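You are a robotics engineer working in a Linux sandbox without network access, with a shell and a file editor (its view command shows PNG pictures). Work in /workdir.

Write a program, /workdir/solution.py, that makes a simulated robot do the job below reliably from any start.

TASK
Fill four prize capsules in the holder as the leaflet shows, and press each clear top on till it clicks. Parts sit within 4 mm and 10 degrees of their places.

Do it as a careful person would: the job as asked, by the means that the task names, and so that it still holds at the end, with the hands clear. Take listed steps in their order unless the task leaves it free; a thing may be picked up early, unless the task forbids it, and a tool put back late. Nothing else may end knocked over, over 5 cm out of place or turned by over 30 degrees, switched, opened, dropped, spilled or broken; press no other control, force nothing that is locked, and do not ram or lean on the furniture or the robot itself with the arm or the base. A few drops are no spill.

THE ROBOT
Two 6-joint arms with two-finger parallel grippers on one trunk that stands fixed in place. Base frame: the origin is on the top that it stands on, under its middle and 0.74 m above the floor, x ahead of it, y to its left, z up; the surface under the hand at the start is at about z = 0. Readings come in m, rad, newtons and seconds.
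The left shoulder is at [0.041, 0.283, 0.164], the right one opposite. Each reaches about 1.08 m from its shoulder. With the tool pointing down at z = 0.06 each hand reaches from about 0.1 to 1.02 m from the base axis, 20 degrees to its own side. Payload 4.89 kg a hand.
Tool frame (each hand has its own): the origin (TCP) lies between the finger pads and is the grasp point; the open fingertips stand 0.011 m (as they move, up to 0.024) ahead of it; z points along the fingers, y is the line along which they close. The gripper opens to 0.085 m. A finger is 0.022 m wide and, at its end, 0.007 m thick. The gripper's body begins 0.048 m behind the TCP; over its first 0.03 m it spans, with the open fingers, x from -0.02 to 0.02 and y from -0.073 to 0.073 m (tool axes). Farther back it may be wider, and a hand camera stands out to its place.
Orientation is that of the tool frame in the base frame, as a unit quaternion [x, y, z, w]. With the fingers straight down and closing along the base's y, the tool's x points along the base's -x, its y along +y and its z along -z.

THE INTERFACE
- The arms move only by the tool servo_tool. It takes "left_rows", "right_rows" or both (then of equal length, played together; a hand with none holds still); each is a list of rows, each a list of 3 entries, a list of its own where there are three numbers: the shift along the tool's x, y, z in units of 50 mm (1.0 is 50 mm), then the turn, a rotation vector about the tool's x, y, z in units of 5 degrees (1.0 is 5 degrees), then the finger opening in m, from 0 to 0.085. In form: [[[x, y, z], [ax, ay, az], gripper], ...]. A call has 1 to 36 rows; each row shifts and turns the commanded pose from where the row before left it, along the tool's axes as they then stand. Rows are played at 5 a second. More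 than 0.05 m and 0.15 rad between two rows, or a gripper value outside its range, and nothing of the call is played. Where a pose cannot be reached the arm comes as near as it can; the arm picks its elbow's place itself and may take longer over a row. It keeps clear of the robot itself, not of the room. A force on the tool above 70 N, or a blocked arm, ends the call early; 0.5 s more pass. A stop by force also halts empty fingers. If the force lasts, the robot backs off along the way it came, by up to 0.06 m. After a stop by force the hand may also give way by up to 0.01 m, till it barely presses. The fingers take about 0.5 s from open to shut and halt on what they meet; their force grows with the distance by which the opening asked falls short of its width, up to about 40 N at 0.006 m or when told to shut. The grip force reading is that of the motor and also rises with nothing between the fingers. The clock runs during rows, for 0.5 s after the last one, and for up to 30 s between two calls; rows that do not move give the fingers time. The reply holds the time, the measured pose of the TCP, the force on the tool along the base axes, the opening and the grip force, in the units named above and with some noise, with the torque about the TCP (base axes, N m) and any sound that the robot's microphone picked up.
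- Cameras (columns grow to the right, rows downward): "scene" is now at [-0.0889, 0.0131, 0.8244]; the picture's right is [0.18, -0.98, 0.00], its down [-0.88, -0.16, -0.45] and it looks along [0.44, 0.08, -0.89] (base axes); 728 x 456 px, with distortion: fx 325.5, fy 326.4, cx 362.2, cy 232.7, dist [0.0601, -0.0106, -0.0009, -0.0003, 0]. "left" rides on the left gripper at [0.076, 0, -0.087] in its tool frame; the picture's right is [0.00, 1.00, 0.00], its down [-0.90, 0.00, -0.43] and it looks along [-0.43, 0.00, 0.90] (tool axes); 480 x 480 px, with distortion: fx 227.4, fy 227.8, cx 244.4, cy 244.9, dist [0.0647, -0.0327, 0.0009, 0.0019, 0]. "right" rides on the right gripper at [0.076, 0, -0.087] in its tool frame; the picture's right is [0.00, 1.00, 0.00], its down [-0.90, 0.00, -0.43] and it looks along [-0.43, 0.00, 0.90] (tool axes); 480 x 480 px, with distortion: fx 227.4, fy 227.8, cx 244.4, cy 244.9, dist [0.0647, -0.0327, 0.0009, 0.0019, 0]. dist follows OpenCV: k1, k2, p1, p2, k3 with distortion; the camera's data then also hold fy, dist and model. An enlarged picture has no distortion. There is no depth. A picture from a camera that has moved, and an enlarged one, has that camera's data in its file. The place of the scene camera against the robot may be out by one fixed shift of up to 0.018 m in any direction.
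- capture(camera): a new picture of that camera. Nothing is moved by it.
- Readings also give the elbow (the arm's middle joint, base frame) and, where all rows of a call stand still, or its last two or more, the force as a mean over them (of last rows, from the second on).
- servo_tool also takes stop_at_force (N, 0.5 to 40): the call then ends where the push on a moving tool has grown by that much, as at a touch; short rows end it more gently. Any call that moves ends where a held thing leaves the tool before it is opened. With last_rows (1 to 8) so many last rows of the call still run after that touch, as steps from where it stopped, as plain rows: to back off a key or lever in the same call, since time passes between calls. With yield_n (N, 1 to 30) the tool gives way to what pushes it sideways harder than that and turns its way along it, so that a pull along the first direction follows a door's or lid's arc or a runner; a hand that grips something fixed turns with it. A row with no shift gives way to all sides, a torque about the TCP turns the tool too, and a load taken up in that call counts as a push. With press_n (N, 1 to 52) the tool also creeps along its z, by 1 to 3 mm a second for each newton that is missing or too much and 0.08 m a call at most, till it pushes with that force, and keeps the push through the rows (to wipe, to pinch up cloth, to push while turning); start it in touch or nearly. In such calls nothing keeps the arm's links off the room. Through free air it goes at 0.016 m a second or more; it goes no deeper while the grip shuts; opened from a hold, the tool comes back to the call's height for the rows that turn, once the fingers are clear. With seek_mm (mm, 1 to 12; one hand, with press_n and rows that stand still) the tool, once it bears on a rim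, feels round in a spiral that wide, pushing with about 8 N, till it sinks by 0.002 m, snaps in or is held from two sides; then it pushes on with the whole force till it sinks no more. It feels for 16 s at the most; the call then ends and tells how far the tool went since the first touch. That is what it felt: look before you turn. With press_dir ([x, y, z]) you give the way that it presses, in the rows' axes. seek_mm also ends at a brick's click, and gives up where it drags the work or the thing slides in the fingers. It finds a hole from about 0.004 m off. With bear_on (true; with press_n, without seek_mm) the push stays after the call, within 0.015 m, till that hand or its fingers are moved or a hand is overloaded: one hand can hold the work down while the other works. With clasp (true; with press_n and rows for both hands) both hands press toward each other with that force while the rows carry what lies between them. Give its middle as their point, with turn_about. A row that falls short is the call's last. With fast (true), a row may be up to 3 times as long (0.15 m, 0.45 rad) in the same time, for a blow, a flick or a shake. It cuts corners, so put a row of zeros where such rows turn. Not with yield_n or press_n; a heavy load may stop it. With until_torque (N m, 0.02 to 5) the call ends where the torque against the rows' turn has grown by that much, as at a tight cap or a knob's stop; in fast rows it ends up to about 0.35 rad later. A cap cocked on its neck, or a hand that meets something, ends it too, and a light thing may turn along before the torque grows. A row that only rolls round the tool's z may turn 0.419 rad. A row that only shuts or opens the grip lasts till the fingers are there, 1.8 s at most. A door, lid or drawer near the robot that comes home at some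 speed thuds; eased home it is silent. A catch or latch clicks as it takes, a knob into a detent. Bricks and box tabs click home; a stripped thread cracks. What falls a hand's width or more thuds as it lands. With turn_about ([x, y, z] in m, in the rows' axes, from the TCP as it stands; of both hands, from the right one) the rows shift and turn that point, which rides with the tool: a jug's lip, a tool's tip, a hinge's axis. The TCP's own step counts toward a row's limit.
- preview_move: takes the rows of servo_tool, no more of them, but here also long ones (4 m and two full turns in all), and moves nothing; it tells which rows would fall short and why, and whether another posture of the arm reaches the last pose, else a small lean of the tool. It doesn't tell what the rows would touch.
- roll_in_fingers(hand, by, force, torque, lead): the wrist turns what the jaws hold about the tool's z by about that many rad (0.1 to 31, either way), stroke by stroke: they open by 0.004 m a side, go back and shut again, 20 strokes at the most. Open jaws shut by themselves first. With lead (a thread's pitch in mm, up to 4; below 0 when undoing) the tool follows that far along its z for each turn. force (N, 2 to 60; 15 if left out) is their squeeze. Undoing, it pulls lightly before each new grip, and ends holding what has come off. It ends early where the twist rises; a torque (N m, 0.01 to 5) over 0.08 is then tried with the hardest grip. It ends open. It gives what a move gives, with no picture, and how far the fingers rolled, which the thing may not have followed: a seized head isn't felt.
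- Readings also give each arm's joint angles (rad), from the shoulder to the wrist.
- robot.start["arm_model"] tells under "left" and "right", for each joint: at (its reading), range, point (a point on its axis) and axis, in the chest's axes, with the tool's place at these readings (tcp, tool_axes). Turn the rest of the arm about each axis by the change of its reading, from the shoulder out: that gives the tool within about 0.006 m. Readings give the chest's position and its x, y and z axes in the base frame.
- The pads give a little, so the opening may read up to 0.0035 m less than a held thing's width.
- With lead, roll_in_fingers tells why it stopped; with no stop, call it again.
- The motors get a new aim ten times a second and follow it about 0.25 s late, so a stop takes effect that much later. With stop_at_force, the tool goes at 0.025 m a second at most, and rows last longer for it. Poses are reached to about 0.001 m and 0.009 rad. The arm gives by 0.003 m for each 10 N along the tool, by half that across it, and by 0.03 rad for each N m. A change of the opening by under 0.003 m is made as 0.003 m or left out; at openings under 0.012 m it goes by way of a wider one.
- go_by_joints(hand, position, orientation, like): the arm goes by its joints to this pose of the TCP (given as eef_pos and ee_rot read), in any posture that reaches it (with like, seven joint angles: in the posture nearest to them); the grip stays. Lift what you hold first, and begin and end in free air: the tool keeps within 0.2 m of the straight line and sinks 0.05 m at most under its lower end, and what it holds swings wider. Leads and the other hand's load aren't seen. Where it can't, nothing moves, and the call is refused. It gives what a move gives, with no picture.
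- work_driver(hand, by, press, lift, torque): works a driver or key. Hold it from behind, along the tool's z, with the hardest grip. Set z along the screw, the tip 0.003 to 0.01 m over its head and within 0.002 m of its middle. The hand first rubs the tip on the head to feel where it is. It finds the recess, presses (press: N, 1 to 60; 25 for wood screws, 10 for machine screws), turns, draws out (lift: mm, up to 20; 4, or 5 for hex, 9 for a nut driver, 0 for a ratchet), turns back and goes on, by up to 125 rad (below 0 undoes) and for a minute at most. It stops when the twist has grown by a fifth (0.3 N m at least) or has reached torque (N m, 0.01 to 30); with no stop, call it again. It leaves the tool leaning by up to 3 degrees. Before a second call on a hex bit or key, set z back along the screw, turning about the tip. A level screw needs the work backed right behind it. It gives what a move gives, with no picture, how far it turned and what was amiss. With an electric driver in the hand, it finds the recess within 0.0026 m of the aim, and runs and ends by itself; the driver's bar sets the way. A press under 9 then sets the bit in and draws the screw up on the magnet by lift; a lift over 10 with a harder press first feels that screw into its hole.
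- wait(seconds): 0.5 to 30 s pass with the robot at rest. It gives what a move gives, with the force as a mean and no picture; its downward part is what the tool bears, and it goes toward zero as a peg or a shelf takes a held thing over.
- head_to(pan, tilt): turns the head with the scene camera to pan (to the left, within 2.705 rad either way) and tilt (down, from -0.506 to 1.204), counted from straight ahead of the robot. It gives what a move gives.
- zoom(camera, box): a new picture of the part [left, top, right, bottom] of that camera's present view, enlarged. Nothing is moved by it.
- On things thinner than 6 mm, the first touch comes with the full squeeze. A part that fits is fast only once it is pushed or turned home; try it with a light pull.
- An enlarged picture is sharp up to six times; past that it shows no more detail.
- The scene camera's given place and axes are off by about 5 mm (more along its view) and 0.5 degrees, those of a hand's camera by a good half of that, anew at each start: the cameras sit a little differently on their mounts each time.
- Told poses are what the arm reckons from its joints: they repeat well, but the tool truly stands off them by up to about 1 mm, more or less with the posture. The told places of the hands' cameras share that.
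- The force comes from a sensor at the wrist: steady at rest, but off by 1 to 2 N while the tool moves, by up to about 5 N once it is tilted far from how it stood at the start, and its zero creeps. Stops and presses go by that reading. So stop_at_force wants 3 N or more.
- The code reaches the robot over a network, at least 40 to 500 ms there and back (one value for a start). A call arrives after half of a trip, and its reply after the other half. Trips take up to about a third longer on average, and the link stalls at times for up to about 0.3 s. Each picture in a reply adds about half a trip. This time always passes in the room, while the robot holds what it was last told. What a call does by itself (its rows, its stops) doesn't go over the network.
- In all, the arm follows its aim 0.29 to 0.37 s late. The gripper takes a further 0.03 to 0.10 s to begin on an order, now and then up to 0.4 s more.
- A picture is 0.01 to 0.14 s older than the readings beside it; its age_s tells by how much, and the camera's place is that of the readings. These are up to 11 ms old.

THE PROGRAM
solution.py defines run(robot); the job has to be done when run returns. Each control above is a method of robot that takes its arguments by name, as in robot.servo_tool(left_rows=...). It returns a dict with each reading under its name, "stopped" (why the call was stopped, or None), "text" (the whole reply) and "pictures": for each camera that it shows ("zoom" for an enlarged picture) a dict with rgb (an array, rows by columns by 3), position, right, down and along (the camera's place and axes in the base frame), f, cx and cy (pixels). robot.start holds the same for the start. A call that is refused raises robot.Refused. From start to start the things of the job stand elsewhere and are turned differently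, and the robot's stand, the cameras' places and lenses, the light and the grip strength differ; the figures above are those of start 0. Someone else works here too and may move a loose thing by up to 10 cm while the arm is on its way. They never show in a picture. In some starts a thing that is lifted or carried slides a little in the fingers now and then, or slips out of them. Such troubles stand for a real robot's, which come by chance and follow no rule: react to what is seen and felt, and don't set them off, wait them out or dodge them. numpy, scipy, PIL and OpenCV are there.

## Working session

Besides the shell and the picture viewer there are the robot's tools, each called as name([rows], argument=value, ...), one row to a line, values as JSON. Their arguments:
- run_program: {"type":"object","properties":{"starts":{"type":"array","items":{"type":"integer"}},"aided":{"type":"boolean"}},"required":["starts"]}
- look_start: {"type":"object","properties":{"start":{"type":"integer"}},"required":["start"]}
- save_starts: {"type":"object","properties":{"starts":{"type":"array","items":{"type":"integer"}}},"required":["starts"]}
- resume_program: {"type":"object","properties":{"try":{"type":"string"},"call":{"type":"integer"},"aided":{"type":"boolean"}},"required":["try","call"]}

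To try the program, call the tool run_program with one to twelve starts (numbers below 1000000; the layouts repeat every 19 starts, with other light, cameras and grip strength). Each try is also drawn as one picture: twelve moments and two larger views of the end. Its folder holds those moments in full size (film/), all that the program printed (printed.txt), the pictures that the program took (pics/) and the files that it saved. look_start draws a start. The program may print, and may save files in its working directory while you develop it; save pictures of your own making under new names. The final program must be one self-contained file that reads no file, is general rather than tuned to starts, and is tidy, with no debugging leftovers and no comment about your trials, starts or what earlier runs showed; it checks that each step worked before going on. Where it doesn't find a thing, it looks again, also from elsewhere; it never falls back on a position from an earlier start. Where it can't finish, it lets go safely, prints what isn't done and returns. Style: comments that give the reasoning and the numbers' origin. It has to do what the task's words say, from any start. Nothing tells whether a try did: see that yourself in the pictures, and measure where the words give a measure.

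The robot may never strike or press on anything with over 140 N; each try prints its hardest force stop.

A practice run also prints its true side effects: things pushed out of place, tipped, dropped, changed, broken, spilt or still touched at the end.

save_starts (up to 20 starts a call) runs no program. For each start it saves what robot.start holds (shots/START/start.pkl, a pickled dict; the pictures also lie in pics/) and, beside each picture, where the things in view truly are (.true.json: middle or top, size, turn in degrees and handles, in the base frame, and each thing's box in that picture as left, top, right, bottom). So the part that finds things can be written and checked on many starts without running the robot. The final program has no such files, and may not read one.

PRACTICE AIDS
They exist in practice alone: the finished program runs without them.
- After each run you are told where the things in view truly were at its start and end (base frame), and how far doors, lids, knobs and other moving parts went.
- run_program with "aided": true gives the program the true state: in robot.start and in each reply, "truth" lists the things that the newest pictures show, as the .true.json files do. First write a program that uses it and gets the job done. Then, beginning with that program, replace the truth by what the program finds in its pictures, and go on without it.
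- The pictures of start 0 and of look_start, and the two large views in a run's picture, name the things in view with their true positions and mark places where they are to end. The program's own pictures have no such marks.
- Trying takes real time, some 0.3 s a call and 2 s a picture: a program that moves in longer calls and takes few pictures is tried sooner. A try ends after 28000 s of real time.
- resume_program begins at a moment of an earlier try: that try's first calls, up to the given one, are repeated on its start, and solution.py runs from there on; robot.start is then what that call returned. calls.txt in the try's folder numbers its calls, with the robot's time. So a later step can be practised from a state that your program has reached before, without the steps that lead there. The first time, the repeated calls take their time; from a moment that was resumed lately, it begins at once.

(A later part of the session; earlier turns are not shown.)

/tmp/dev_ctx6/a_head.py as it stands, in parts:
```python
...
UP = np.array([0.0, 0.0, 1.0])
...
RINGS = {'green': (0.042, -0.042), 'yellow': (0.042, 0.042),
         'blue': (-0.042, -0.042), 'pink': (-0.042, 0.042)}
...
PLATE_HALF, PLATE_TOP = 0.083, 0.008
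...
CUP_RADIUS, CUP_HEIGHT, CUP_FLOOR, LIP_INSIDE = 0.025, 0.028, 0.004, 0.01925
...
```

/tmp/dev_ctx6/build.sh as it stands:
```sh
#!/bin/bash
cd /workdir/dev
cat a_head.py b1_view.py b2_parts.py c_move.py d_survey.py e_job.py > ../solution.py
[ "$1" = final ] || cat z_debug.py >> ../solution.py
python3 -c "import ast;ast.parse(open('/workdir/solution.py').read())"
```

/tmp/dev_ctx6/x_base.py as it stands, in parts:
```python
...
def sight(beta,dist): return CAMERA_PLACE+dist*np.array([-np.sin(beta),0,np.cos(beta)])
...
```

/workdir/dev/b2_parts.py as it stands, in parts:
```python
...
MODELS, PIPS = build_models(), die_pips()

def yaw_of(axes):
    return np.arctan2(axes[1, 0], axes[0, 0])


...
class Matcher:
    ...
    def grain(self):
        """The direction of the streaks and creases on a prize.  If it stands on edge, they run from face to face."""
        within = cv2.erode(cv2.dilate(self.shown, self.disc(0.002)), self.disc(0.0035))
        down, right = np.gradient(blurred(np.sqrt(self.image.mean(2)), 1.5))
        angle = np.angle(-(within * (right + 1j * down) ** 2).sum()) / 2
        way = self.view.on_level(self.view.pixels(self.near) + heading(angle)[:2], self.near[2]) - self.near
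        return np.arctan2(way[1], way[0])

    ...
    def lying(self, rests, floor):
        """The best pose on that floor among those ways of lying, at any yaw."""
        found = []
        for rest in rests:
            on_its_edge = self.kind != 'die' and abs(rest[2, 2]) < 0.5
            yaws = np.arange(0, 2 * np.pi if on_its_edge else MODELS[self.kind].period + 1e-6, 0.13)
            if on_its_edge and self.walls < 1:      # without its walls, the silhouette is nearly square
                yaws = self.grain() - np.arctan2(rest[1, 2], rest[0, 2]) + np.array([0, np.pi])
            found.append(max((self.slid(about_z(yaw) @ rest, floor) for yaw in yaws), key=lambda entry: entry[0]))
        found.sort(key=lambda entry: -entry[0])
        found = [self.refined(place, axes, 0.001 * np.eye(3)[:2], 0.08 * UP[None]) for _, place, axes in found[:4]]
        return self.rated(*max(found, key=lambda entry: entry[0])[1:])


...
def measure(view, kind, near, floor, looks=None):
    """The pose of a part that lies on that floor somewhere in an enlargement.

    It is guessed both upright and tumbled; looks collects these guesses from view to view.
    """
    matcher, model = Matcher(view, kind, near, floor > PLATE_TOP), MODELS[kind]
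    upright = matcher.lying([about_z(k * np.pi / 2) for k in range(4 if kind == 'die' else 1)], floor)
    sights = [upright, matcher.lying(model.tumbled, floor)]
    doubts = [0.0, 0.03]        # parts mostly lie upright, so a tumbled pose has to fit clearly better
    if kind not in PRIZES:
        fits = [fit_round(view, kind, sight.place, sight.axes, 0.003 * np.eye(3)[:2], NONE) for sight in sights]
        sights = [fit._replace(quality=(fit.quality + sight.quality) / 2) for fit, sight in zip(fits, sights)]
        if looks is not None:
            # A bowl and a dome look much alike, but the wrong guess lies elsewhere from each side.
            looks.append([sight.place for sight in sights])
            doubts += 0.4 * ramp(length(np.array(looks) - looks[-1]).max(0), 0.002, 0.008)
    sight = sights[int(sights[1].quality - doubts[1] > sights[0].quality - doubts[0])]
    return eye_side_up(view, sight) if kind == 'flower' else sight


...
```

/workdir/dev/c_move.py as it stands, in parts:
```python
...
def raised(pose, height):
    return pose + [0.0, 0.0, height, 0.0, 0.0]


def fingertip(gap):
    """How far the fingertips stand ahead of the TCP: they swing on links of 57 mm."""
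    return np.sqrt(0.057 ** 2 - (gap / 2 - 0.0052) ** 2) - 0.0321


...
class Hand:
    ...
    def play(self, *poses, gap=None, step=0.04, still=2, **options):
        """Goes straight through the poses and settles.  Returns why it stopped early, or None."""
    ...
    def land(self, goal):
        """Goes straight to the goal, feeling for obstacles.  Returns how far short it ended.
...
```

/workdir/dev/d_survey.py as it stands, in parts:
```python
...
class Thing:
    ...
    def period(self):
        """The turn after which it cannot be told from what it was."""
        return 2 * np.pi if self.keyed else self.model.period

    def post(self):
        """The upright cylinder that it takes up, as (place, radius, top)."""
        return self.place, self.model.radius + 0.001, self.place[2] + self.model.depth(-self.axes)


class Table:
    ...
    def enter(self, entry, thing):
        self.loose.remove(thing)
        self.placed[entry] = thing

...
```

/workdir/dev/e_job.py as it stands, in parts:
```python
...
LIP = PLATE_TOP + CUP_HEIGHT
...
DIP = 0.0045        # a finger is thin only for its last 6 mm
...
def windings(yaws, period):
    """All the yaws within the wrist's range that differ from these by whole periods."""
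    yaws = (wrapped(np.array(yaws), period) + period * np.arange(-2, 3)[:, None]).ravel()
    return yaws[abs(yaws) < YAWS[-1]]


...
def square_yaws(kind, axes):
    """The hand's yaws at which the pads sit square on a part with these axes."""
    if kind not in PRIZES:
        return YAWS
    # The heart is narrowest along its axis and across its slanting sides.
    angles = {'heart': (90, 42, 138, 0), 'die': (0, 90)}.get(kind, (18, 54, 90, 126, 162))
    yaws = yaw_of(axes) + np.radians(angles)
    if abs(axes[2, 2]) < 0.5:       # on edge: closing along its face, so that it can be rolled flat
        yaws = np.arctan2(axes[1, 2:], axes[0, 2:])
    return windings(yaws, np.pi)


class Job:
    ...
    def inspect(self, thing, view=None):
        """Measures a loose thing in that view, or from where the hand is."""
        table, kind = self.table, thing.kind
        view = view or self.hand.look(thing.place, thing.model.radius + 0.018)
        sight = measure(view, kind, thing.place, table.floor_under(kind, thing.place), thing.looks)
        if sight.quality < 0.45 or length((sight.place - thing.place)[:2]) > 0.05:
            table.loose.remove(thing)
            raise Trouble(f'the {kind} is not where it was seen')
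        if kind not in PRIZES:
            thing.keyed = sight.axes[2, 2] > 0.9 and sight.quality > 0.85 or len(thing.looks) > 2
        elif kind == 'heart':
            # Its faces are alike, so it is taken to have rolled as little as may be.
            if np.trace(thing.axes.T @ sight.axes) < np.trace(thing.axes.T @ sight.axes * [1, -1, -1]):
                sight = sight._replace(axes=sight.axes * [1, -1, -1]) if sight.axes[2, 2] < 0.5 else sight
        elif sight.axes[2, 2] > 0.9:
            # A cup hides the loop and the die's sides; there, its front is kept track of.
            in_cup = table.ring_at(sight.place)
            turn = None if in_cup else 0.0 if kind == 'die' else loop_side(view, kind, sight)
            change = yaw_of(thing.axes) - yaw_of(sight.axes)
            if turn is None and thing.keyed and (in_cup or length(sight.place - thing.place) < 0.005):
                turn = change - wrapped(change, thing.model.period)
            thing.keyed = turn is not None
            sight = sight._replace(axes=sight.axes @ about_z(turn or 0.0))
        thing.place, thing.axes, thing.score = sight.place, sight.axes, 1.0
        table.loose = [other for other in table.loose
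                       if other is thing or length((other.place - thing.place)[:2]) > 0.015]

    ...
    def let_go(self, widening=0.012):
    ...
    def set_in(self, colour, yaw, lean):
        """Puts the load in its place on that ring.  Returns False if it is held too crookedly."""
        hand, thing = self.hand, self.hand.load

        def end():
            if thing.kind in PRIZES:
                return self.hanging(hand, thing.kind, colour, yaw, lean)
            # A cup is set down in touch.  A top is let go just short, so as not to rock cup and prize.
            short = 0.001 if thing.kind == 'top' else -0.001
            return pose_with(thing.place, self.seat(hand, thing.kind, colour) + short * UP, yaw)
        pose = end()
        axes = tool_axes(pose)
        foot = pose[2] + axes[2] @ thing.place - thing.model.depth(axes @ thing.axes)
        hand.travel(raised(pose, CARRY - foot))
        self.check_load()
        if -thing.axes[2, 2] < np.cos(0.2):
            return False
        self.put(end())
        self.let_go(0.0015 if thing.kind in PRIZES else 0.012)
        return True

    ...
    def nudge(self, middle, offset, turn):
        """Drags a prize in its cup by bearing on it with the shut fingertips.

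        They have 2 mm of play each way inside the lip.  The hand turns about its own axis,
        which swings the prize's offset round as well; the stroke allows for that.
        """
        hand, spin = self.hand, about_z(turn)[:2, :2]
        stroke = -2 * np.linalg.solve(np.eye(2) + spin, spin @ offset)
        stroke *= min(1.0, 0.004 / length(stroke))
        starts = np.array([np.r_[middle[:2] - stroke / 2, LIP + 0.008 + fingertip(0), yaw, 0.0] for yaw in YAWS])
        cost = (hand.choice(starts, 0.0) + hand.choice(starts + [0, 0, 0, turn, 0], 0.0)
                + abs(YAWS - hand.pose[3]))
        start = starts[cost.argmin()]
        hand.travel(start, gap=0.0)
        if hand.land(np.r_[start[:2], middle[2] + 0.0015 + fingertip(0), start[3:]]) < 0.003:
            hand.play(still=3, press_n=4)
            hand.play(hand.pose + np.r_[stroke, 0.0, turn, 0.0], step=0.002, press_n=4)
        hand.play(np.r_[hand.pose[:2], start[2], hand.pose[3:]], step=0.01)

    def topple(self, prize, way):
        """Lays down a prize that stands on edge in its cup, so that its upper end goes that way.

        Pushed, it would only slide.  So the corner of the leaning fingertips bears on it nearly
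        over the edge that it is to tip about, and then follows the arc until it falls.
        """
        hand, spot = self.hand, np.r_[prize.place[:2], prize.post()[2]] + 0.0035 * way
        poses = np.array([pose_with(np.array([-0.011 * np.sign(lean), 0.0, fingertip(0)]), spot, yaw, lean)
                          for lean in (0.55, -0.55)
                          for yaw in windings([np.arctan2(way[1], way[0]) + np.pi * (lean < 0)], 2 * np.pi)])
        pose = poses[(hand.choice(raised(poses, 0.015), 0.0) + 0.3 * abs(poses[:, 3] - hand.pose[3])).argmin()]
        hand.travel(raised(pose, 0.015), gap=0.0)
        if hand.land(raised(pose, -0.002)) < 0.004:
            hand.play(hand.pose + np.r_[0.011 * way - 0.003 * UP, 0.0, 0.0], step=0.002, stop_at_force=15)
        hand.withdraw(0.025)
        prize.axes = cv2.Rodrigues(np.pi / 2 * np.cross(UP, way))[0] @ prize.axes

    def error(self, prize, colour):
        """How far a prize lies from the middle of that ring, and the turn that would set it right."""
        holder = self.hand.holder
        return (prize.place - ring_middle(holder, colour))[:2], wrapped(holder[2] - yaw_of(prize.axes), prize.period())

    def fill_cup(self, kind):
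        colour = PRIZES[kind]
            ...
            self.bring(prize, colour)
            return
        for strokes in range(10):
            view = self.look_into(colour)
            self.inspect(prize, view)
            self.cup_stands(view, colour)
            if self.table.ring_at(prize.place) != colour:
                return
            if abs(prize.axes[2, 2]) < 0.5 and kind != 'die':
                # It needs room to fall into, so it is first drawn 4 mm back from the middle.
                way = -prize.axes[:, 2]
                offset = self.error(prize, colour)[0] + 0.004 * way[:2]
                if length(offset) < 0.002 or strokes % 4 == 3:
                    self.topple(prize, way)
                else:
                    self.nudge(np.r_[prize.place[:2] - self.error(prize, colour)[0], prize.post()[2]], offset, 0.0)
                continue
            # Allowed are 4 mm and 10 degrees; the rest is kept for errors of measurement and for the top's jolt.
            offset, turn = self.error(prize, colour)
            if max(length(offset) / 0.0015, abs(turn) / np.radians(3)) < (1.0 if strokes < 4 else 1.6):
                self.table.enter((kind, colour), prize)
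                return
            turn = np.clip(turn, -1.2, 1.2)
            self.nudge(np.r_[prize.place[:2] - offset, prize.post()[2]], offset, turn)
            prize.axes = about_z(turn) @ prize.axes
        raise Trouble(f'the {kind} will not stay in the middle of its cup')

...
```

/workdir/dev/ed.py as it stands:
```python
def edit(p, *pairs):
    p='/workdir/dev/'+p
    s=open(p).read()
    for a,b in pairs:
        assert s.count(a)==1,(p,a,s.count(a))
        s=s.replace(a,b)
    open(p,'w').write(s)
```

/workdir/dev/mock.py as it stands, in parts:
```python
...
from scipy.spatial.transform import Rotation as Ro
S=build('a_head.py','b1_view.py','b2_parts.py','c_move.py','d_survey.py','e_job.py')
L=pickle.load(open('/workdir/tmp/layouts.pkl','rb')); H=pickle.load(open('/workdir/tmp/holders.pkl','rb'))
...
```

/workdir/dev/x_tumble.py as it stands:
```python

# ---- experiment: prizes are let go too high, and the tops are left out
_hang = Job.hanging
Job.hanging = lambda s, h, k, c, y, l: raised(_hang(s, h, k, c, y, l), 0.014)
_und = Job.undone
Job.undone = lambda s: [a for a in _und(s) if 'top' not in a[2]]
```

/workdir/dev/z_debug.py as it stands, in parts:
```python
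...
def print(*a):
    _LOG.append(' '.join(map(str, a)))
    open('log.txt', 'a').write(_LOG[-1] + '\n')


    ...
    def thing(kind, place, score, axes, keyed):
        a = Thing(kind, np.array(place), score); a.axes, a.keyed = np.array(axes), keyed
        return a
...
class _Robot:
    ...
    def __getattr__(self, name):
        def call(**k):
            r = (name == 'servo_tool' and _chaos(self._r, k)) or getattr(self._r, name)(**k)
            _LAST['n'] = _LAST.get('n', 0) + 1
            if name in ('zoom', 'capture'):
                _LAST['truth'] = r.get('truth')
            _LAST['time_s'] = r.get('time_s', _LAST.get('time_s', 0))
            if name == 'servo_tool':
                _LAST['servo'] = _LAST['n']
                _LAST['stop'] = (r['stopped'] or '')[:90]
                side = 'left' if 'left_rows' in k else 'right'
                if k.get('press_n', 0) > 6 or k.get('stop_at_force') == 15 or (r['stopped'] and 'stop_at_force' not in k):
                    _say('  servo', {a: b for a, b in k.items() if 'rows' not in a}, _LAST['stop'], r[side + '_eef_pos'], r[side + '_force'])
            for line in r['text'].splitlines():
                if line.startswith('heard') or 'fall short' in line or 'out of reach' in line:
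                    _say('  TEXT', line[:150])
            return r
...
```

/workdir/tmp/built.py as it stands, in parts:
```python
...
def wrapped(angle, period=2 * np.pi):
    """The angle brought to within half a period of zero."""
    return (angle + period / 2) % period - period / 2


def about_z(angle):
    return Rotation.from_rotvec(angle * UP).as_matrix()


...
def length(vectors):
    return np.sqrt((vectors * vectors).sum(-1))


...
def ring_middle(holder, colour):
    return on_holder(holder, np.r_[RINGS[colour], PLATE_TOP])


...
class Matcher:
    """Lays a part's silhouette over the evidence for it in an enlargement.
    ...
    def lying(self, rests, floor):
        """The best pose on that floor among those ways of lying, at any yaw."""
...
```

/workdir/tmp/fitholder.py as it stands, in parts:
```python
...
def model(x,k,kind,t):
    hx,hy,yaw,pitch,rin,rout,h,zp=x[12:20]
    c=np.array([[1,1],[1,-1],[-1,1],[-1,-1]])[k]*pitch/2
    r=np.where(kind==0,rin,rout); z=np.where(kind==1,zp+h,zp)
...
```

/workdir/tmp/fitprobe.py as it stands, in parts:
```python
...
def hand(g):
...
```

```bash
cd /workdir/dev; python3 - <<'E'
from ed import edit
edit('b2_parts.py',
("""def yaw_of(axes):
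    return np.arctan2(axes[1, 0], axes[0, 0])
""","""def on_its_side(axes):
    return abs(axes[2, 2]) < 0.5


def yaw_of(axes):
    \"\"\"The direction of a part's x, or of its z if it lies on its side.\"\"\"
    x, y, _ = axes[:, 2 if on_its_side(axes) else 0]
    return np.arctan2(y, x)
"""),
("""            on_its_edge = self.kind != 'die' and abs(rest[2, 2]) < 0.5
            yaws = np.arange(0, 2 * np.pi if on_its_edge else MODELS[self.kind].period + 1e-6, 0.13)
            if on_its_edge and self.walls < 1:      # without its walls, the silhouette is nearly square
                yaws = self.grain() - np.arctan2(rest[1, 2], rest[0, 2]) + np.array([0, np.pi])
""","""            edgewise = self.kind != 'die' and on_its_side(rest)
            yaws = np.arange(0, 2 * np.pi if edgewise else MODELS[self.kind].period + 1e-6, 0.13)
            if edgewise and self.walls < 1:     # without its walls, the silhouette is nearly square
                yaws = self.grain() - yaw_of(rest) + np.array([0, np.pi])
"""),
("""        sights = [fit._replace(quality=(fit.quality + sight.quality) / 2) for fit, sight in zip(fits, sights)]
""","""        # An empty ring fills two thirds of its cup's silhouette; the power keeps it from passing for the cup.
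        power = 3 if kind in RINGS else 1
        sights = [fit._replace(quality=(fit.quality + sight.quality ** power) / 2) for fit, sight in zip(fits, sights)]
"""))
edit('e_job.py',
("""    angles = {'heart': (90, 42, 138, 0), 'die': (0, 90)}.get(kind, (18, 54, 90, 126, 162))
    yaws = yaw_of(axes) + np.radians(angles)
    if abs(axes[2, 2]) < 0.5:       # on edge: closing along its face, so that it can be rolled flat
        yaws = np.arctan2(axes[1, 2:], axes[0, 2:])
    return windings(yaws, np.pi)
""","""    angles = {'heart': (90, 42, 138, 0), 'die': (0, 90)}.get(kind, (18, 54, 90, 126, 162))
    # On its side it is gripped along its face, so that it can be rolled flat.
    return windings(yaw_of(axes) + np.radians((0,) if on_its_side(axes) else angles), np.pi)
"""),
("""            sight = sight._replace(axes=sight.axes @ about_z(turn or 0.0))
""","""            sight = sight._replace(axes=sight.axes @ about_z(turn or 0.0))
        else:
            thing.keyed = False
"""),
("self.let_go(0.0015 if","self.let_go(0.003 if"),
("""        They have 2 mm of play each way inside the lip.  The hand turns about its own axis,
        which swings the prize's offset round as well; the stroke allows for that.
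""","""        They have 2 mm of play each way inside the lip, and their thin ends 4 mm.  The hand turns
        about its own axis, which swings the prize's offset round as well; the stroke allows for that.
"""),
("stroke *= min(1.0, 0.004 / length(stroke))","stroke *= min(1.0, (0.008 if middle[2] > LIP - DIP else 0.004) / length(stroke))"),
("""            if abs(prize.axes[2, 2]) < 0.5 and kind != 'die':
                # It needs room to fall into, so it is first drawn 4 mm back from the middle.
                way = -prize.axes[:, 2]
                offset = self.error(prize, colour)[0] + 0.004 * way[:2]
                if length(offset) < 0.002 or strokes % 4 == 3:
                    self.topple(prize, way)
                else:
                    self.nudge(np.r_[prize.place[:2] - self.error(prize, colour)[0], prize.post()[2]], offset, 0.0)
                continue
            # Allowed are 4 mm and 10 degrees; the rest is kept for errors of measurement and for the top's jolt.
            offset, turn = self.error(prize, colour)
            if max(length(offset) / 0.0015, abs(turn) / np.radians(3)) < (1.0 if strokes < 4 else 1.6):
                self.table.enter((kind, colour), prize)
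                return
            turn = np.clip(turn, -1.2, 1.2)
            self.nudge(np.r_[prize.place[:2] - offset, prize.post()[2]], offset, turn)
            prize.axes = about_z(turn) @ prize.axes
""","""            offset = (prize.place - ring_middle(self.hand.holder, colour))[:2]
            turn = wrapped(self.hand.holder[2] - yaw_of(prize.axes), prize.period())
            middle = np.r_[prize.place[:2] - offset, prize.post()[2]]
            if on_its_side(prize.axes) and kind != 'die':
                # It needs room to fall into, so it is first drawn 6 mm back from the middle.
                offset -= 0.006 * prize.axes[:2, 2]
                if length(offset) < 0.002 or strokes % 4 == 3:
                    self.topple(prize, -prize.axes[:, 2])
                else:
                    self.nudge(middle, offset, 0.0)
            # Allowed are 4 mm and 10 degrees; the rest is kept for errors of measurement and for the top's jolt.
            elif max(length(offset) / 0.0015, abs(turn) / np.radians(3)) > (1.0 if strokes < 4 else 1.6):
                turn = np.clip(turn, -1.2, 1.2)
                self.nudge(middle, offset, turn)
                prize.axes = about_z(turn) @ prize.axes
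            else:
                if prize.axes[2, 2] < 0.5:
                    print(f'Not right: the {kind} has fallen into its cup wrong side up, out of the fingers\\' reach.')
                self.table.enter((kind, colour), prize)
                return
"""),
("""    def error(self, prize, colour):
        \"\"\"How far a prize lies from the middle of that ring, and the turn that would set it right.\"\"\"
        holder = self.hand.holder
        return (prize.place - ring_middle(holder, colour))[:2], wrapped(holder[2] - yaw_of(prize.axes), prize.period())

""",""))
E
cd /workdir; grep -n "yaw_of" dev/z_debug.py | cut -c1-120; dev/build.sh; timeout 500 python3 dev/mock.py 0 1 2>&1 | tail -4; dev/build.sh; cat dev/x_tumble.py >> solution.py; python3 dev/resume.py 032_start0 160
```

```text
31:        s = f' yaw {np.degrees(wrapped(yaw_of(axes) - y)):.0f}'
All four capsules are filled and closed.
0 237 562 16 green:l yellow:l blue:l pink:l heart:r [133 - miss-0] die:l [-180 - miss0] star:r [108 - miss0] flower:l+0.40 flower:l [72 + miss0] top:l top:r top:r+0.40 top:r top:r
All four capsules are filled and closed.
1 222 508 13 green:l yellow:r blue:l pink:l heart:r [47 + miss0] die:l [90 - miss0] star:r [36 - miss-0] flower:r [-108 - miss0] top:r top:r-0.20 top:r top:r top:r
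```

resume_program(try="032_start0", call=160, aided=true)

```text
start 0: the program ran to its end; ended at 1637 s after 1155 calls; force stops 0; side effects: none; picture: runs/037_start0/film.png
truly, at the start (base frame, m): capsule cup middle [0.014, 0.16, 0.014], turned 38.0 degrees; dice prize middle [0.258, 0.254, 0.009], turned 103.0 degrees; capsule cup middle [0.251, 0.148, 0.014], turned -159.0 degrees; heart prize middle [0.346, -0.197, 0.008], turned 144.0 degrees; capsule cup middle [0.326, 0.294, 0.014], turned -175.0 degrees; flower prize middle [0.159, 0.264, 0.008], turned 149.0 degrees; capsule cup middle [0.368, 0.214, 0.014], turned -165.0 degrees; star prize middle [0.296, -0.173, 0.008], turned 168.0 degrees; capsule top middle [0.363, 0.094, 0.014], turned 176.0 degrees; capsule top middle [0.149, -0.266, 0.014], turned -32.0 degrees; capsule top middle [0.216, -0.165, 0.014], turned 127.0 degrees; capsule top middle [0.285, -0.274, 0.014], turned 176.0 degrees; leaflet middle [0.525, 0.01, 0.133], turned -91.0 degrees; twine reel middle [0.57, -0.48, 0.03], turned -100.0 degrees; twine reel middle [0.57, 0.48, 0.03], turned 180.0 degrees
truly, at the end (base frame, m): capsule cup middle [0.198, 0.041, 0.022], turned 38.0 degrees; dice prize middle [0.197, 0.042, 0.021], turned 1.0 degrees; capsule cup middle [0.197, -0.042, 0.022], turned 179.0 degrees; heart prize middle [0.198, -0.042, 0.02], turned -88.0 degrees; capsule cup middle [0.282, 0.042, 0.022], turned -174.0 degrees; flower prize middle [0.282, 0.043, 0.02], turned -18.0 degrees; capsule cup middle [0.282, -0.042, 0.022], turned -165.0 degrees; star prize middle [0.284, -0.043, 0.02], turned -90.0 degrees; capsule top middle [0.363, 0.094, 0.014], turned 176.0 degrees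; capsule top middle [0.149, -0.266, 0.014], turned -32.0 degrees; capsule top middle [0.216, -0.165, 0.014], turned 127.0 degrees; capsule top middle [0.285, -0.274, 0.014], turned 176.0 degrees; case cover middle [0.342, 0.688, 0.058], turned -90.0 degrees; twine reel middle [0.56, 0.59, 0.03], turned -140.0 degrees; twine reel middle [0.57, -0.48, 0.03], turned -100.0 degrees
```

```bash
cd /workdir; grep -vE "  cup |servo|held|put short" runs/037_start0/log.txt | cut -c1-130 | head -60
```

```text
[163 238s]  lie heart r [0.204, -0.042, 0.019] q 0.65 err [0.0, -0.3, 0.1] yaw 178 tilt 90/90
[163 238s]  nudge [11.3, 1.7] 0
[173 249s]  lie heart r [0.2, -0.042, 0.019] q 0.63 err [0.6, -0.3, 0.1] yaw 180 tilt 90/90
[173 249s]  nudge [6.8, 1.8] 0
[185 263s]  lie heart r [0.193, -0.045, 0.019] q 0.57 err [-0.5, -0.6, 0.1] yaw 178 tilt 90/90
[185 263s] TOPPLE heart [0.89, 0.46, -0.0]
[194 277s]  lie heart r [0.195, -0.043, 0.019] q 0.63 err [1.5, 2.8, 0.5] yaw 144 tilt 0/90
[194 277s]  nudge [-3.5, -2.0] -69
[202 284s]  lie heart r [0.194, -0.043, 0.019] q 0.63 err [1.2, 2.7, 0.5] yaw 144 tilt 0/90
[202 284s]  nudge [-3.9, -2.0] -69
[210 292s]  lie heart r [0.195, -0.043, 0.019] q 0.62 err [1.5, 2.6, 0.5] yaw 143 tilt 0/90
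[210 292s]  nudge [-3.5, -2.1] -69
[218 300s]  lie heart r [0.193, -0.044, 0.019] q 0.62 err [0.4, 1.7, 0.5] yaw 137 tilt 0/90
[218 300s]  nudge [-4.7, -3.1] -69
[226 307s]  lie heart r [0.194, -0.043, 0.019] q 0.63 err [0.7, 1.8, 0.5] yaw 137 tilt 0/90
[226 307s]  nudge [-4.4, -2.0] -69
[236 320s]  lie heart r [0.194, -0.041, 0.019] q 0.60 err [0.3, -0.7, 0.1] yaw -169 tilt 90/90
[236 320s]  nudge [-9.8, 0.6] 0
[246 331s]  lie heart r [0.201, -0.041, 0.019] q 0.61 err [-1.0, -0.8, 0.1] yaw -176 tilt 90/90
[246 331s]  nudge [-3.0, 1.2] 0
Trying again: the heart will not stay in the middle of its cup.
[253 340s] RECOVER [0.2, -0.042, 0.067, 2.443, 0.0] 
[257 343s] note 1 top(0.15,-0.27)1.2 top(0.28,-0.27)1.0 star(0.30,-0.17)1.0 die(0.26,0.25)0.9 flower(0.16,0.27)0.7 heart(0.20,-0.0
[260 346s]  lie heart r [0.201, -0.041, 0.019] q 0.59 err [-0.6, -0.2, 0.1] yaw -176 tilt 90/90
[260 346s]  nudge [-2.6, 0.7] 0
[270 357s]  lie heart r [0.202, -0.042, 0.019] q 0.61 err [-0.5, -0.9, 0.1] yaw -176 tilt 90/90
[270 357s]  nudge [-2.5, -0.1] 0
[280 367s]  lie heart r [0.201, -0.042, 0.019] q 0.62 err [-0.5, -0.2, 0.1] yaw -176 tilt 90/90
[280 367s]  nudge [-2.6, -0.6] 0
[290 378s]  lie heart r [0.202, -0.042, 0.019] q 0.62 err [-1.0, -0.4, 0.1] yaw -175 tilt 90/90
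[290 378s] TOPPLE heart [-1.0, 0.01, 0.0]
[299 391s]  lie heart r [0.205, -0.043, 0.019] q 0.69 err [-0.1, 0.3, 0.1] yaw -172 tilt 90/90
[299 391s]  nudge [1.0, -2.9] 0
[311 405s]  lie heart r [0.204, -0.042, 0.019] q 0.67 err [0.4, -0.1, 0.1] yaw -171 tilt 90/90
[311 405s]  nudge [0.5, -2.2] 0
[321 416s]  lie heart r [0.205, -0.042, 0.019] q 0.67 err [0.7, 0.1, 0.1] yaw -175 tilt 90/90
[321 416s] TOPPLE heart [-0.99, -0.16, 0.0]
[330 428s]  lie heart r [0.203, -0.041, 0.019] q 0.69 err [0.3, -0.3, 0.1] yaw -176 tilt 90/90
[330 428s] TOPPLE heart [-1.0, -0.03, 0.0]
[339 440s]  lie heart r [0.205, -0.041, 0.019] q 0.67 err [0.2, 0.1, 0.1] yaw -174 tilt 90/90
[339 440s]  nudge [1.5, -1.6] 0
[351 454s]  lie heart r [0.205, -0.041, 0.019] q 0.69 err [0.9, 0.1, 0.1] yaw -174 tilt 90/90
[351 454s]  nudge [1.1, -1.7] 0
Trying again: the heart will not stay in the middle of its cup.
[358 464s] RECOVER [0.197, -0.04, 0.066, 3.142, 0.0] 
[362 467s] note 1 top(0.28,-0.27)1.0 die(0.26,0.25)0.9 flower(0.16,0.27)0.7 heart(0.20,-0.04)1.0 top(0.36,0.10)1.0 top(0.22,-0.17)
[388 496s] note 8 heart(0.20,-0.04)1.0 top(0.15,-0.26)1.1 top(0.28,-0.27)1.0 top(0.36,0.09)1.0 top(0.22,-0.16)1.0 die(0.26,0.25)1.
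[388 496s] rummage heart
[391 505s]  lie heart l [0.205, -0.039, 0.016] q 0.57 err [0.5, 2.2, -3.5] yaw 19 tilt 0/90
[430 549s] note 12 heart(0.20,-0.04)1.0 top(0.15,-0.27)1.1 top(0.36,0.09)1.1 top(0.22,-0.17)1.0 top(0.29,-0.28)1.0 star(0.30,-0.17
[430 549s] rummage heart
[433 560s]  lie heart r [0.205, -0.037, 0.016] q 0.52 err [0.8, 4.1, -3.5] yaw 69 tilt 0/90
[436 562s]  lie heart r [0.331, -0.127, 0.016] q 0.00 err [126.7, -85.6, -3.5] yaw 64 tilt 0/90
[439 564s]  lie heart r [0.178, 0.034, 0.015] q 0.09 err [-25.6, 74.7, -3.5] yaw 56 tilt 0/90
[442 566s]  lie heart r [0.202, 0.04, 0.015] q 0.00 err [-1.7, 81.3, -3.5] yaw 98 tilt 0/90
[445 569s]  lie heart r [0.204, -0.041, 0.019] q 0.68 err [0.3, 0.5, 0.1] yaw -180 tilt 90/90
[445 569s]  nudge [12.1, 2.1] 0
[455 580s]  lie heart r [0.204, -0.041, 0.019] q 0.70 err [0.2, 0.2, 0.1] yaw 178 tilt 90/90
[455 580s]  nudge [12.0, 1.6] 0
[465 591s]  lie heart r [0.204, -0.04, 0.019] q 0.68 err [0.2, 0.6, 0.1] yaw 179 tilt 90/90
```

```bash
cd /workdir; grep -vE "  cup |servo|held|put short|note|rummage" runs/037_start0/log.txt | cut -c1-110 | sed -E 's/\[[0-9]+ [0-9]+s\] +(nudge|TOPPLE)/ -> \1/; s/ [0-9]+s\]  lie//; s/err .* yaw/yaw/' | sed -n '58,200p' | awk '/->/{printf "%s\n",$0;next}{printf "%s",$0}' | head -80
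```

```text
[484 heart r [0.2, -0.044, 0.019] q 0.76 yaw -179 tilt 90/90 -> nudge [7.3, 0.2] 0
[494 heart r [0.199, -0.044, 0.019] q 0.77 yaw -179 tilt 90/90 -> nudge [6.1, -0.6] 0
[504 heart r [0.198, -0.045, 0.019] q 0.78 yaw 179 tilt 90/90 -> nudge [5.6, -1.2] 0
[514 heart r [0.198, -0.045, 0.019] q 0.77 yaw 179 tilt 90/90 -> TOPPLE heart [0.91, 0.41, -0.0]
[523 heart r [0.195, -0.046, 0.019] q 0.78 yaw 179 tilt 90/90 -> nudge [2.6, -2.5] 0
[533 heart r [0.194, -0.045, 0.019] q 0.79 yaw -179 tilt 90/90 -> nudge [1.7, -1.2] 0
Trying again: the heart will not stay in the middle of its cup.[540 679s] RECOVER [0.197, -0.04, 0.067, 0.349, 0.0] [573 heart l [0.198, -0.041, 0.016] q 0.66 yaw -165 tilt 0/90[615 heart r [0.197, -0.042, 0.015] q 0.60 yaw 175 tilt 0/90[618 heart r [0.195, -0.046, 0.019] q 0.76 yaw 176 tilt 90/90 -> nudge [2.5, -3.0] 0
[628 heart r [0.195, -0.046, 0.019] q 0.76 yaw 177 tilt 90/90 -> nudge [2.0, -2.3] 0
[638 heart r [0.194, -0.046, 0.019] q 0.77 yaw 177 tilt 90/90 -> nudge [1.9, -2.8] 0
[648 heart r [0.194, -0.045, 0.019] q 0.75 yaw 177 tilt 90/90 -> TOPPLE heart [0.93, 0.36, -0.0]
[657 heart r [0.193, -0.045, 0.019] q 0.79 yaw 179 tilt 90/90 -> TOPPLE heart [0.9, 0.44, -0.0]
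[666 heart r [0.192, -0.046, 0.019] q 0.78 yaw 180 tilt 90/90 -> nudge [0.1, -2.4] 0
[676 heart r [0.193, -0.045, 0.019] q 0.78 yaw 177 tilt 90/90 -> TOPPLE heart [0.95, 0.3, -0.0]
[685 heart r [0.192, -0.045, 0.019] q 0.78 yaw -180 tilt 90/90 -> TOPPLE heart [0.92, 0.38, -0.0]
[694 heart r [0.193, -0.045, 0.019] q 0.79 yaw 179 tilt 90/90 -> TOPPLE heart [0.9, 0.44, -0.0]
[703 heart r [0.192, -0.044, 0.019] q 0.70 yaw 28 tilt 0/69 -> nudge [-6.0, -2.4] -69
Trying again: the heart will not stay in the middle of its cup.[708 884s] RECOVER [0.196, -0.04, 0.069, 0.524, 0.0] [741 heart l [0.192, -0.042, 0.015] q 0.68 yaw -159 tilt 90/90[783 heart r [0.191, -0.039, 0.015] q 0.58 yaw -139 tilt 0/90[786 heart r [0.192, -0.046, 0.019] q 0.73 yaw 179 tilt 90/90 -> nudge [-0.2, -2.5] 0
[796 heart r [0.193, -0.045, 0.019] q 0.72 yaw 178 tilt 90/90 -> TOPPLE heart [0.92, 0.39, -0.0]
[805 heart r [0.192, -0.045, 0.019] q 0.78 yaw -179 tilt 90/90 -> TOPPLE heart [0.9, 0.43, -0.0]
[814 heart r [0.193, -0.045, 0.019] q 0.78 yaw -180 tilt 90/90 -> TOPPLE heart [0.88, 0.47, -0.0]
[825 heart r [0.192, -0.045, 0.019] q 0.78 yaw 178 tilt 90/90 -> TOPPLE heart [0.92, 0.39, -0.0]
[836 heart r [0.19, -0.044, 0.019] q 0.74 yaw 16 tilt 0/66 -> nudge [-8.2, -3.3] -63
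[844 heart r [0.192, -0.044, 0.019] q 0.71 yaw 32 tilt 0/72 -> nudge [-6.0, -2.3] -69
[852 heart r [0.192, -0.045, 0.019] q 0.78 yaw 178 tilt 90/90 -> TOPPLE heart [0.93, 0.37, -0.0]
[861 heart r [0.193, -0.046, 0.019] q 0.78 yaw 180 tilt 90/90 -> nudge [0.4, -2.7] 0
[871 heart r [0.193, -0.045, 0.019] q 0.79 yaw -180 tilt 90/90 -> TOPPLE heart [0.95, 0.31, -0.0]
Trying again: the heart will not stay in the middle of its cup.[877 1091s] RECOVER [0.221, -0.036, 0.075, 0.315, 0.55] [909 heart l [0.192, -0.043, 0.015] q 0.63 yaw 29 tilt 0/90[953 heart r [0.19, -0.04, 0.015] q 0.60 yaw 168 tilt 90/90[956 heart r [0.192, -0.044, 0.019] q 0.72 yaw 179 tilt 90/90 -> TOPPLE heart [0.96, 0.27, -0.0]
[965 heart r [0.19, -0.045, 0.019] q 0.78 yaw 16 tilt 0/58 -> nudge [-8.3, -3.4] -61
[973 heart r [0.189, -0.044, 0.019] q 0.78 yaw 16 tilt 0/57 -> nudge [-8.6, -2.7] -62
[981 heart r [0.189, -0.043, 0.019] q 0.76 yaw 14 tilt 0/57 -> nudge [-8.7, -2.3] -60
[989 heart r [0.189, -0.044, 0.019] q 0.77 yaw 16 tilt 0/58 -> nudge [-8.9, -2.7] -62
[997 heart r [0.189, -0.043, 0.019] q 0.82 yaw 13 tilt 0/56 -> nudge [-9.2, -2.2] -59
[1005 heart r [0.189, -0.043, 0.019] q 0.77 yaw 15 tilt 0/59 -> nudge [-8.7, -2.2] -59
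[1013 heart r [0.189, -0.043, 0.019] q 0.76 yaw 16 tilt 0/60 -> nudge [-8.6, -2.0] -59
[1021 heart r [0.189, -0.044, 0.019] q 0.76 yaw 16 tilt 0/60 -> nudge [-8.7, -2.4] -59
[1029 heart r [0.189, -0.043, 0.019] q 0.78 yaw 16 tilt 0/59 -> nudge [-8.9, -2.3] -61
Trying again: the heart will not stay in the middle of its cup.[1034 1266s] RECOVER [0.196, -0.041, 0.068, 0.349, 0.0] [1067 heart l [0.192, -0.044, 0.016] q 0.65 yaw 9 tilt 0/59[1109 heart r [0.189, -0.04, 0.016] q 0.56 yaw 6 tilt 0/59[1112 heart r [0.19, -0.043, 0.019] q 0.68 yaw 18 tilt 0/59 -> nudge [-7.7, -1.4] -63
[1120 heart r [0.19, -0.043, 0.019] q 0.67 yaw 15 tilt 0/59 -> nudge [-8.1, -1.4] -59
[1128 heart r [0.19, -0.042, 0.019] q 0.65 yaw 13 tilt 0/59 -> nudge [-7.9, -1.2] -57
[1136 heart r [0.199, -0.042, 0.019] q 0.90 yaw -2 tilt 0/0 -> nudge [0.8, -0.5] -55
[1146 heart r [0.198, -0.041, 0.019] q 0.91 yaw 1 tilt 0/0[1151 die l [0.26, 0.255, 0.009] q 0.79 yaw -90 tilt 0/0[1154 die l [0.26, 0.255, 0.009] q 0.79 yaw -90 tilt 0/0[1154 1412s] pick die left [0.272, 0.258, 0.037, 0.223, 0.0][1173 die l [0.199, 0.045, 0.021] q 0.84 yaw 0 tilt 0/0 -> nudge [-0.7, 2.6] -13
[1183 die l [0.199, 0.043, 0.021] q 0.85 yaw -91 tilt 0/0[1189 star r [0.296, -0.171, 0.008] q 0.95 yaw 144 tilt 0/0[1192 star r [0.296, -0.171, 0.008] q 0.95 yaw 144 tilt 0/0[1192 1468s] pick star right [0.312, -0.169, 0.034, 0.103, 0.0][1209 star r [0.284, -0.046, 0.019] q 0.88 yaw 72 tilt 0/0 -> nudge [1.9, -3.9] 11
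[1219 star r [0.283, -0.043, 0.019] q 0.87 yaw -0 tilt 0/0[1225 flower l [0.161, 0.265, 0.008] q 0.87 yaw 144 tilt 0/0[1228 flower l [0.161, 0.265, 0.008] q 0.87 yaw 144 tilt 0/0[1228 1521s] pick flower left [0.165, 0.258, 0.029, -1.169, 0.4][1234 1531s]  aside 0.4[1244 flower l [0.219, 0.178, 0.008] q 0.86 yaw 72 tilt 0/0[1244 1549s] pick flower left [0.213, 0.164, 0.034, 1.188, 0.0][1263 flower l [0.283, 0.049, 0.021] q 0.93 yaw -1 tilt 90/90 -> nudge [4.3, 2.3] 0
[1273 flower l [0.281, 0.049, 0.021] q 0.93 yaw 2 tilt 90/90 -> nudge [2.0, 3.0] 0
[1283 flower l [0.281, 0.048, 0.021] q 0.93 yaw 1 tilt 90/90 -> nudge [1.8, 2.0] 0
[1293 flower l [0.28, 0.048, 0.021] q 0.93 yaw -1 tilt 90/90 -> TOPPLE flower [0.77, -0.64, -0.0]
[1302 flower l [0.285, 0.042, 0.019] q 0.78 yaw -72 tilt 0/0 -> nudge [1.5, -0.3] -19
[1312 flower l [0.283, 0.043, 0.019] q 0.78 yaw -72 tilt 0/0All four capsules are filled and closed.[1314 1637s] end[0 0s] VERDICT h 0.0 2, blue:top?, d 1.4 91, pink:top?, s 1.3 0, green:top?, f 1.5 72, yellow:top?, BAD pink d
```

```bash
cd /workdir; grep "servo" runs/037_start0/log.txt | cut -c1-200 | head -12; python3 tmp/ov.py 6 037_start0:185,194,290,299,321,330
```

```text
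[190 273s]   servo {'stop_at_force': 15}  [0.2082, -0.037, 0.0542] [-0.7, 1.7, 1.1]
[295 388s]   servo {'stop_at_force': 15}  [0.1842, -0.0419, 0.0539] [-0.6, -0.9, -1.5]
[326 424s]   servo {'stop_at_force': 15}  [0.1871, -0.0451, 0.0565] [-1.3, -1.9, 5.1]
[335 436s]   servo {'stop_at_force': 15}  [0.1854, -0.0423, 0.055] [-0.1, -1.1, -1.5]
[480 611s]   servo {'stop_at_force': 15}  [0.2212, -0.0352, 0.0566] [-1.8, 0.5, 4.3]
[519 656s]   servo {'stop_at_force': 15}  [0.2136, -0.0372, 0.0555] [-0.5, 1.1, 0.7]
[653 816s]   servo {'stop_at_force': 15}  [0.2097, -0.0391, 0.0541] [-0.4, 1.6, 0.9]
[662 828s]   servo {'stop_at_force': 15}  [0.2107, -0.0371, 0.0548] [-0.6, 1.7, 0.7]
[681 850s]   servo {'stop_at_force': 15}  [0.209, -0.0402, 0.0539] [0.0, 1.5, 1.1]
[690 862s]   servo {'stop_at_force': 15}  [0.2091, -0.0392, 0.0556] [-0.4, 1.5, 0.6]
[699 874s]   servo {'stop_at_force': 15}  [0.2081, -0.0369, 0.0546] [-0.2, 1.5, 0.7]
[801 998s]   servo {'stop_at_force': 15}  [0.2098, -0.0374, 0.0535] [0.4, 1.3, 0.7]
```

View /workdir/tmp/a.png

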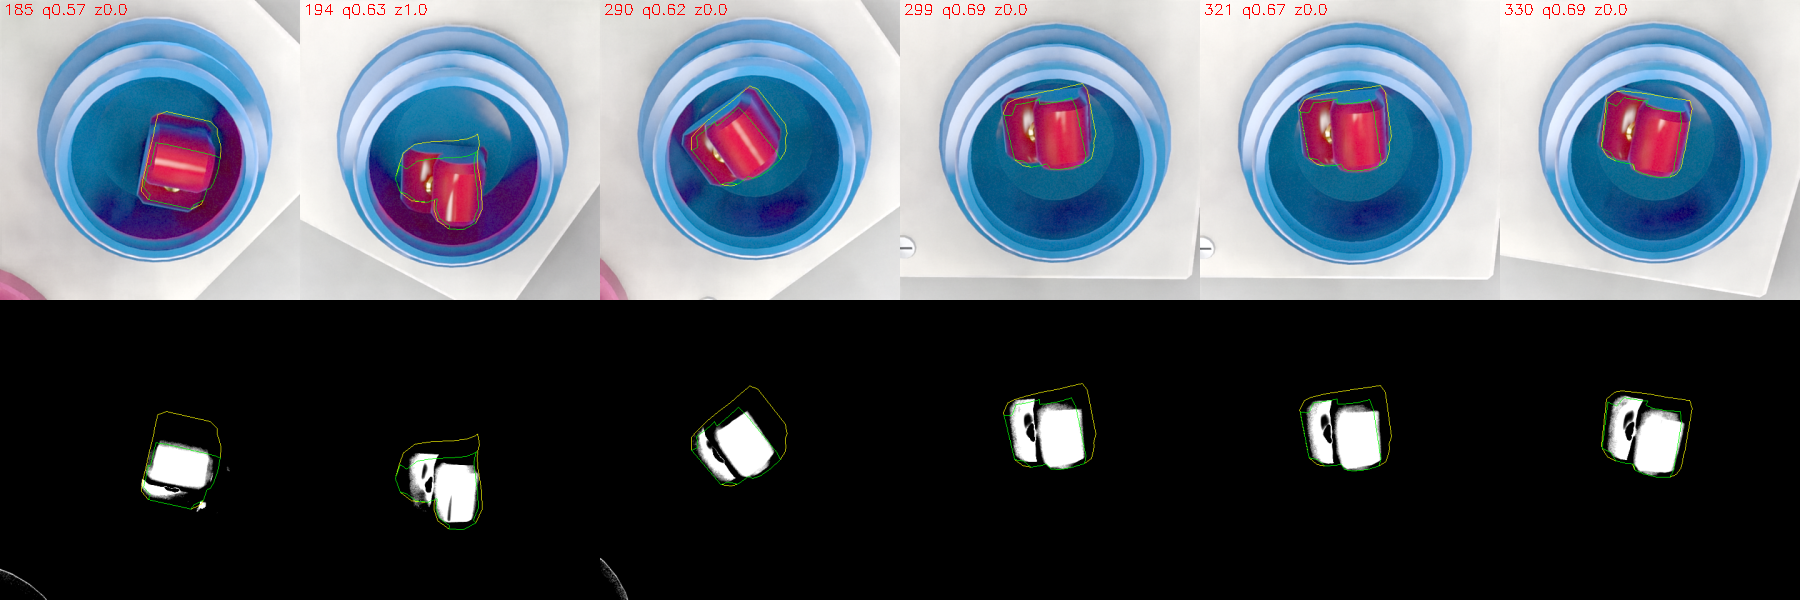

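```bash
cd /workdir/dev; python3 - <<'E'
from ed import edit
edit('e_job.py',
("""        \"\"\"Drags a prize in its cup by bearing on it with the shut fingertips.
""","""        \"\"\"Drags a prize in its cup with the shut fingertips.  Returns False if they meet it too high up.
"""),
("""        if hand.land(np.r_[start[:2], middle[2] + 0.0015 + fingertip(0), start[3:]]) < 0.003:
            hand.play(still=3, press_n=4)
            hand.play(hand.pose + np.r_[stroke, 0.0, turn, 0.0], step=0.002, press_n=4)
        hand.play(np.r_[hand.pose[:2], start[2], hand.pose[3:]], step=0.01)
""","""        reached = hand.land(np.r_[start[:2], middle[2] + 0.0015 + fingertip(0), start[3:]]) < 0.002
        if reached:
            hand.play(still=3, press_n=4)
            hand.play(hand.pose + np.r_[stroke, 0.0, turn, 0.0], step=0.002, press_n=4)
        hand.play(np.r_[hand.pose[:2], start[2], hand.pose[3:]], step=0.01)
        return reached
"""),
("""        over the edge that it is to tip about, and then follows the arc until it falls.
""","""        over the edge that it is to tip about.  After 10 mm it leans by 30 degrees, and its foot slips back.
"""),
("""        if hand.land(raised(pose, -0.002)) < 0.004:
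            hand.play(hand.pose + np.r_[0.011 * way - 0.003 * UP, 0.0, 0.0], step=0.002, stop_at_force=15)
""","""        hand.land(raised(pose, 0.001))
        down = (-hand.axes[2]).tolist()
        hand.play(still=4, press_n=6, press_dir=down)
        hand.play(hand.pose + np.r_[0.01 * way, 0.0, 0.0], step=0.001, still=6, press_n=6, press_dir=down)
"""),
("""                # It needs room to fall into, so it is first drawn 6 mm back from the middle.
                offset -= 0.006 * prize.axes[:2, 2]
                if length(offset) < 0.002 or strokes % 4 == 3:
""","""                # The fingers need room to follow it, so it is first drawn 4 mm back from the middle.
                offset -= 0.004 * prize.axes[:2, 2]
                if length(offset) < 0.003 or strokes % 3 == 2:
"""),
("""                self.nudge(middle, offset, turn)
                prize.axes = about_z(turn) @ prize.axes
""","""                if self.nudge(middle, offset, turn):
                    prize.axes = about_z(turn) @ prize.axes
                elif kind != 'die':     # it only looked flat, and leans with its foot up the cup's wall
                    prize.place, prize.axes, _ = Matcher(view, kind, prize.place, True).lying(
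                        prize.model.tumbled, PLATE_TOP + CUP_FLOOR)
                    self.topple(prize, -prize.axes[:, 2] * np.sign(prize.axes[:2, 2] @ offset))
"""))
edit('z_debug.py',("k.get('press_n', 0) > 6 or","k.get('press_n', 0) > 5 or"))
E
cd /workdir; cat > tmp/s2.py <<'E'
# compact trace of in-cup work
import sys,re,glob
for run in sorted(glob.glob(f'/workdir/runs/{sys.argv[1]}*')):
    o=[]
    for l in open(run+'/log.txt'):
        m=re.match(r'\[(\d+) \d+s\]  lie (heart|die|star|flower) . \[.*, (\S+)\] q (\S+) .*yaw (\S+) tilt (\S+)',l)
        if m and float(m.group(3))>0.017: o.append(f"{m.group(2)[0]}{m.group(1)}"+('' if m.group(6)=='0/0' else f'({m.group(6)})'))
        if 'nudge' in l: o.append('n')
        if 'TOPPLE' in l: o.append('TOP')
        if not l.startswith('[') or 'VERDICT' in l: o.append(re.sub(r'\w+:top\?,? ?','',l.strip())[:170])
    print(run[-11:],' '.join(o)[:1500])
E
dev/build.sh; cat dev/x_tumble.py >> solution.py; python3 dev/resume.py 032_start0 160
```

```text
(no output)
```

resume_program(try="032_start0", call=160, aided=true)

```text
start 0: the program ran to its end; ended at 935 s after 502 calls; force stops 0; side effects: none; picture: runs/038_start0/film.png
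truly, at the start (base frame, m): capsule cup middle [0.014, 0.16, 0.014], turned 38.0 degrees; dice prize middle [0.258, 0.254, 0.009], turned 103.0 degrees; capsule cup middle [0.251, 0.148, 0.014], turned -159.0 degrees; heart prize middle [0.346, -0.197, 0.008], turned 144.0 degrees; capsule cup middle [0.326, 0.294, 0.014], turned -175.0 degrees; flower prize middle [0.159, 0.264, 0.008], turned 149.0 degrees; capsule cup middle [0.368, 0.214, 0.014], turned -165.0 degrees; star prize middle [0.296, -0.173, 0.008], turned 168.0 degrees; capsule top middle [0.363, 0.094, 0.014], turned 176.0 degrees; capsule top middle [0.149, -0.266, 0.014], turned -32.0 degrees; capsule top middle [0.216, -0.165, 0.014], turned 127.0 degrees; capsule top middle [0.285, -0.274, 0.014], turned 176.0 degrees; leaflet middle [0.525, 0.01, 0.133], turned -91.0 degrees; twine reel middle [0.57, -0.48, 0.03], turned -100.0 degrees; twine reel middle [0.57, 0.48, 0.03], turned 180.0 degrees
truly, at the end (base frame, m): capsule cup middle [0.198, 0.042, 0.022], turned 38.0 degrees; dice prize middle [0.198, 0.041, 0.021], turned -90.0 degrees; capsule cup middle [0.199, -0.043, 0.022], turned -180.0 degrees; heart prize middle [0.199, -0.042, 0.02], turned -91.0 degrees; capsule cup middle [0.282, 0.042, 0.022], turned -173.0 degrees; flower prize middle [0.284, 0.042, 0.02], turned -89.0 degrees; capsule cup middle [0.282, -0.042, 0.022], turned -166.0 degrees; star prize middle [0.284, -0.042, 0.02], turned -90.0 degrees; capsule top middle [0.363, 0.094, 0.014], turned 176.0 degrees; capsule top middle [0.149, -0.266, 0.014], turned -32.0 degrees; capsule top middle [0.216, -0.165, 0.014], turned 127.0 degrees; capsule top middle [0.285, -0.274, 0.014], turned 176.0 degrees; case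 cover middle [0.342, 0.688, 0.058], turned -90.0 degrees; twine reel middle [0.56, 0.59, 0.03], turned -140.0 degrees; twine reel middle [0.57, -0.48, 0.03], turned -100.0 degrees
```

```bash
cd /workdir; python3 tmp/s2.py 038; grep -m14 -E "servo|TOPPLE|lie heart" runs/038_start0/log.txt | sed -E "s/, 'press_dir[^}]*//" | cut -c1-130
```

```text
/038_start0 h163(90/90) n h173(90/90) n h183(90/90) TOP h193(90/90) TOP h203(90/90) TOP h213(90/90) TOP h223(90/90) TOP h233(90/90) n h243(90/90) TOP h253(90/90) TOP Trying again: the heart will not stay in the middle of its cup. h266(90/90) TOP h276(90/90) TOP h286(90/90) TOP h296(90/90) n h308(90/90) TOP h318(90/90) TOP h328(90/90) n h338(90/90) TOP h348(90/90) TOP h358(90/90) TOP Trying again: the heart will not stay in the middle of its cup. h442(90/90) n h452(90/90) TOP h464(90/90) TOP h474(90/90) TOP h484(90/90) n h494(90/90) TOP h504(0/60) n TOP h519 n h529 n h539 d564 n d574 s600 n s610 f649 n f659 All four capsules are filled and closed. [0 0s] VERDICT h 1.0 -1, d 1.4 0, s 0.9 0, f 0.9 1, 
[163 238s]  lie heart r [0.204, -0.042, 0.019] q 0.64 err [0.4, -0.1, 0.1] yaw -179 tilt 90/90
[173 249s]  lie heart r [0.201, -0.042, 0.019] q 0.64 err [-0.5, 0.5, 0.1] yaw 179 tilt 90/90
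[183 260s]  lie heart r [0.196, -0.043, 0.019] q 0.59 err [0.8, -0.6, 0.1] yaw -174 tilt 90/90
[183 260s] TOPPLE heart [0.85, 0.53, -0.0]
[188 270s]   servo {'press_n': 6}  [0.2022, -0.0389, 0.0583] [-0.3, 1.4, 4.3]
[189 274s]   servo {'press_n': 6}  [0.2109, -0.0335, 0.051] [-0.7, 0.8, 4.5]
[193 278s]  lie heart r [0.195, -0.042, 0.019] q 0.77 err [0.7, 0.1, 0.1] yaw 179 tilt 90/90
[193 278s] TOPPLE heart [0.91, 0.41, -0.0]
[198 285s]   servo {'press_n': 6}  [0.201, -0.0387, 0.0582] [1.0, 1.5, 3.8]
[199 290s]   servo {'press_n': 6}  [0.2103, -0.035, 0.0512] [-0.2, 1.6, 1.8]
[203 293s]  lie heart r [0.194, -0.044, 0.019] q 0.77 err [0.9, 0.8, 0.1] yaw 179 tilt 90/90
[203 293s] TOPPLE heart [0.93, 0.36, -0.0]
[208 300s]   servo {'press_n': 6}  [0.2008, -0.0407, 0.0581] [0.1, 1.4, 3.9]
[209 304s]   servo {'press_n': 6}  [0.2106, -0.0371, 0.0515] [0.0, 1.8, 3.8]
```

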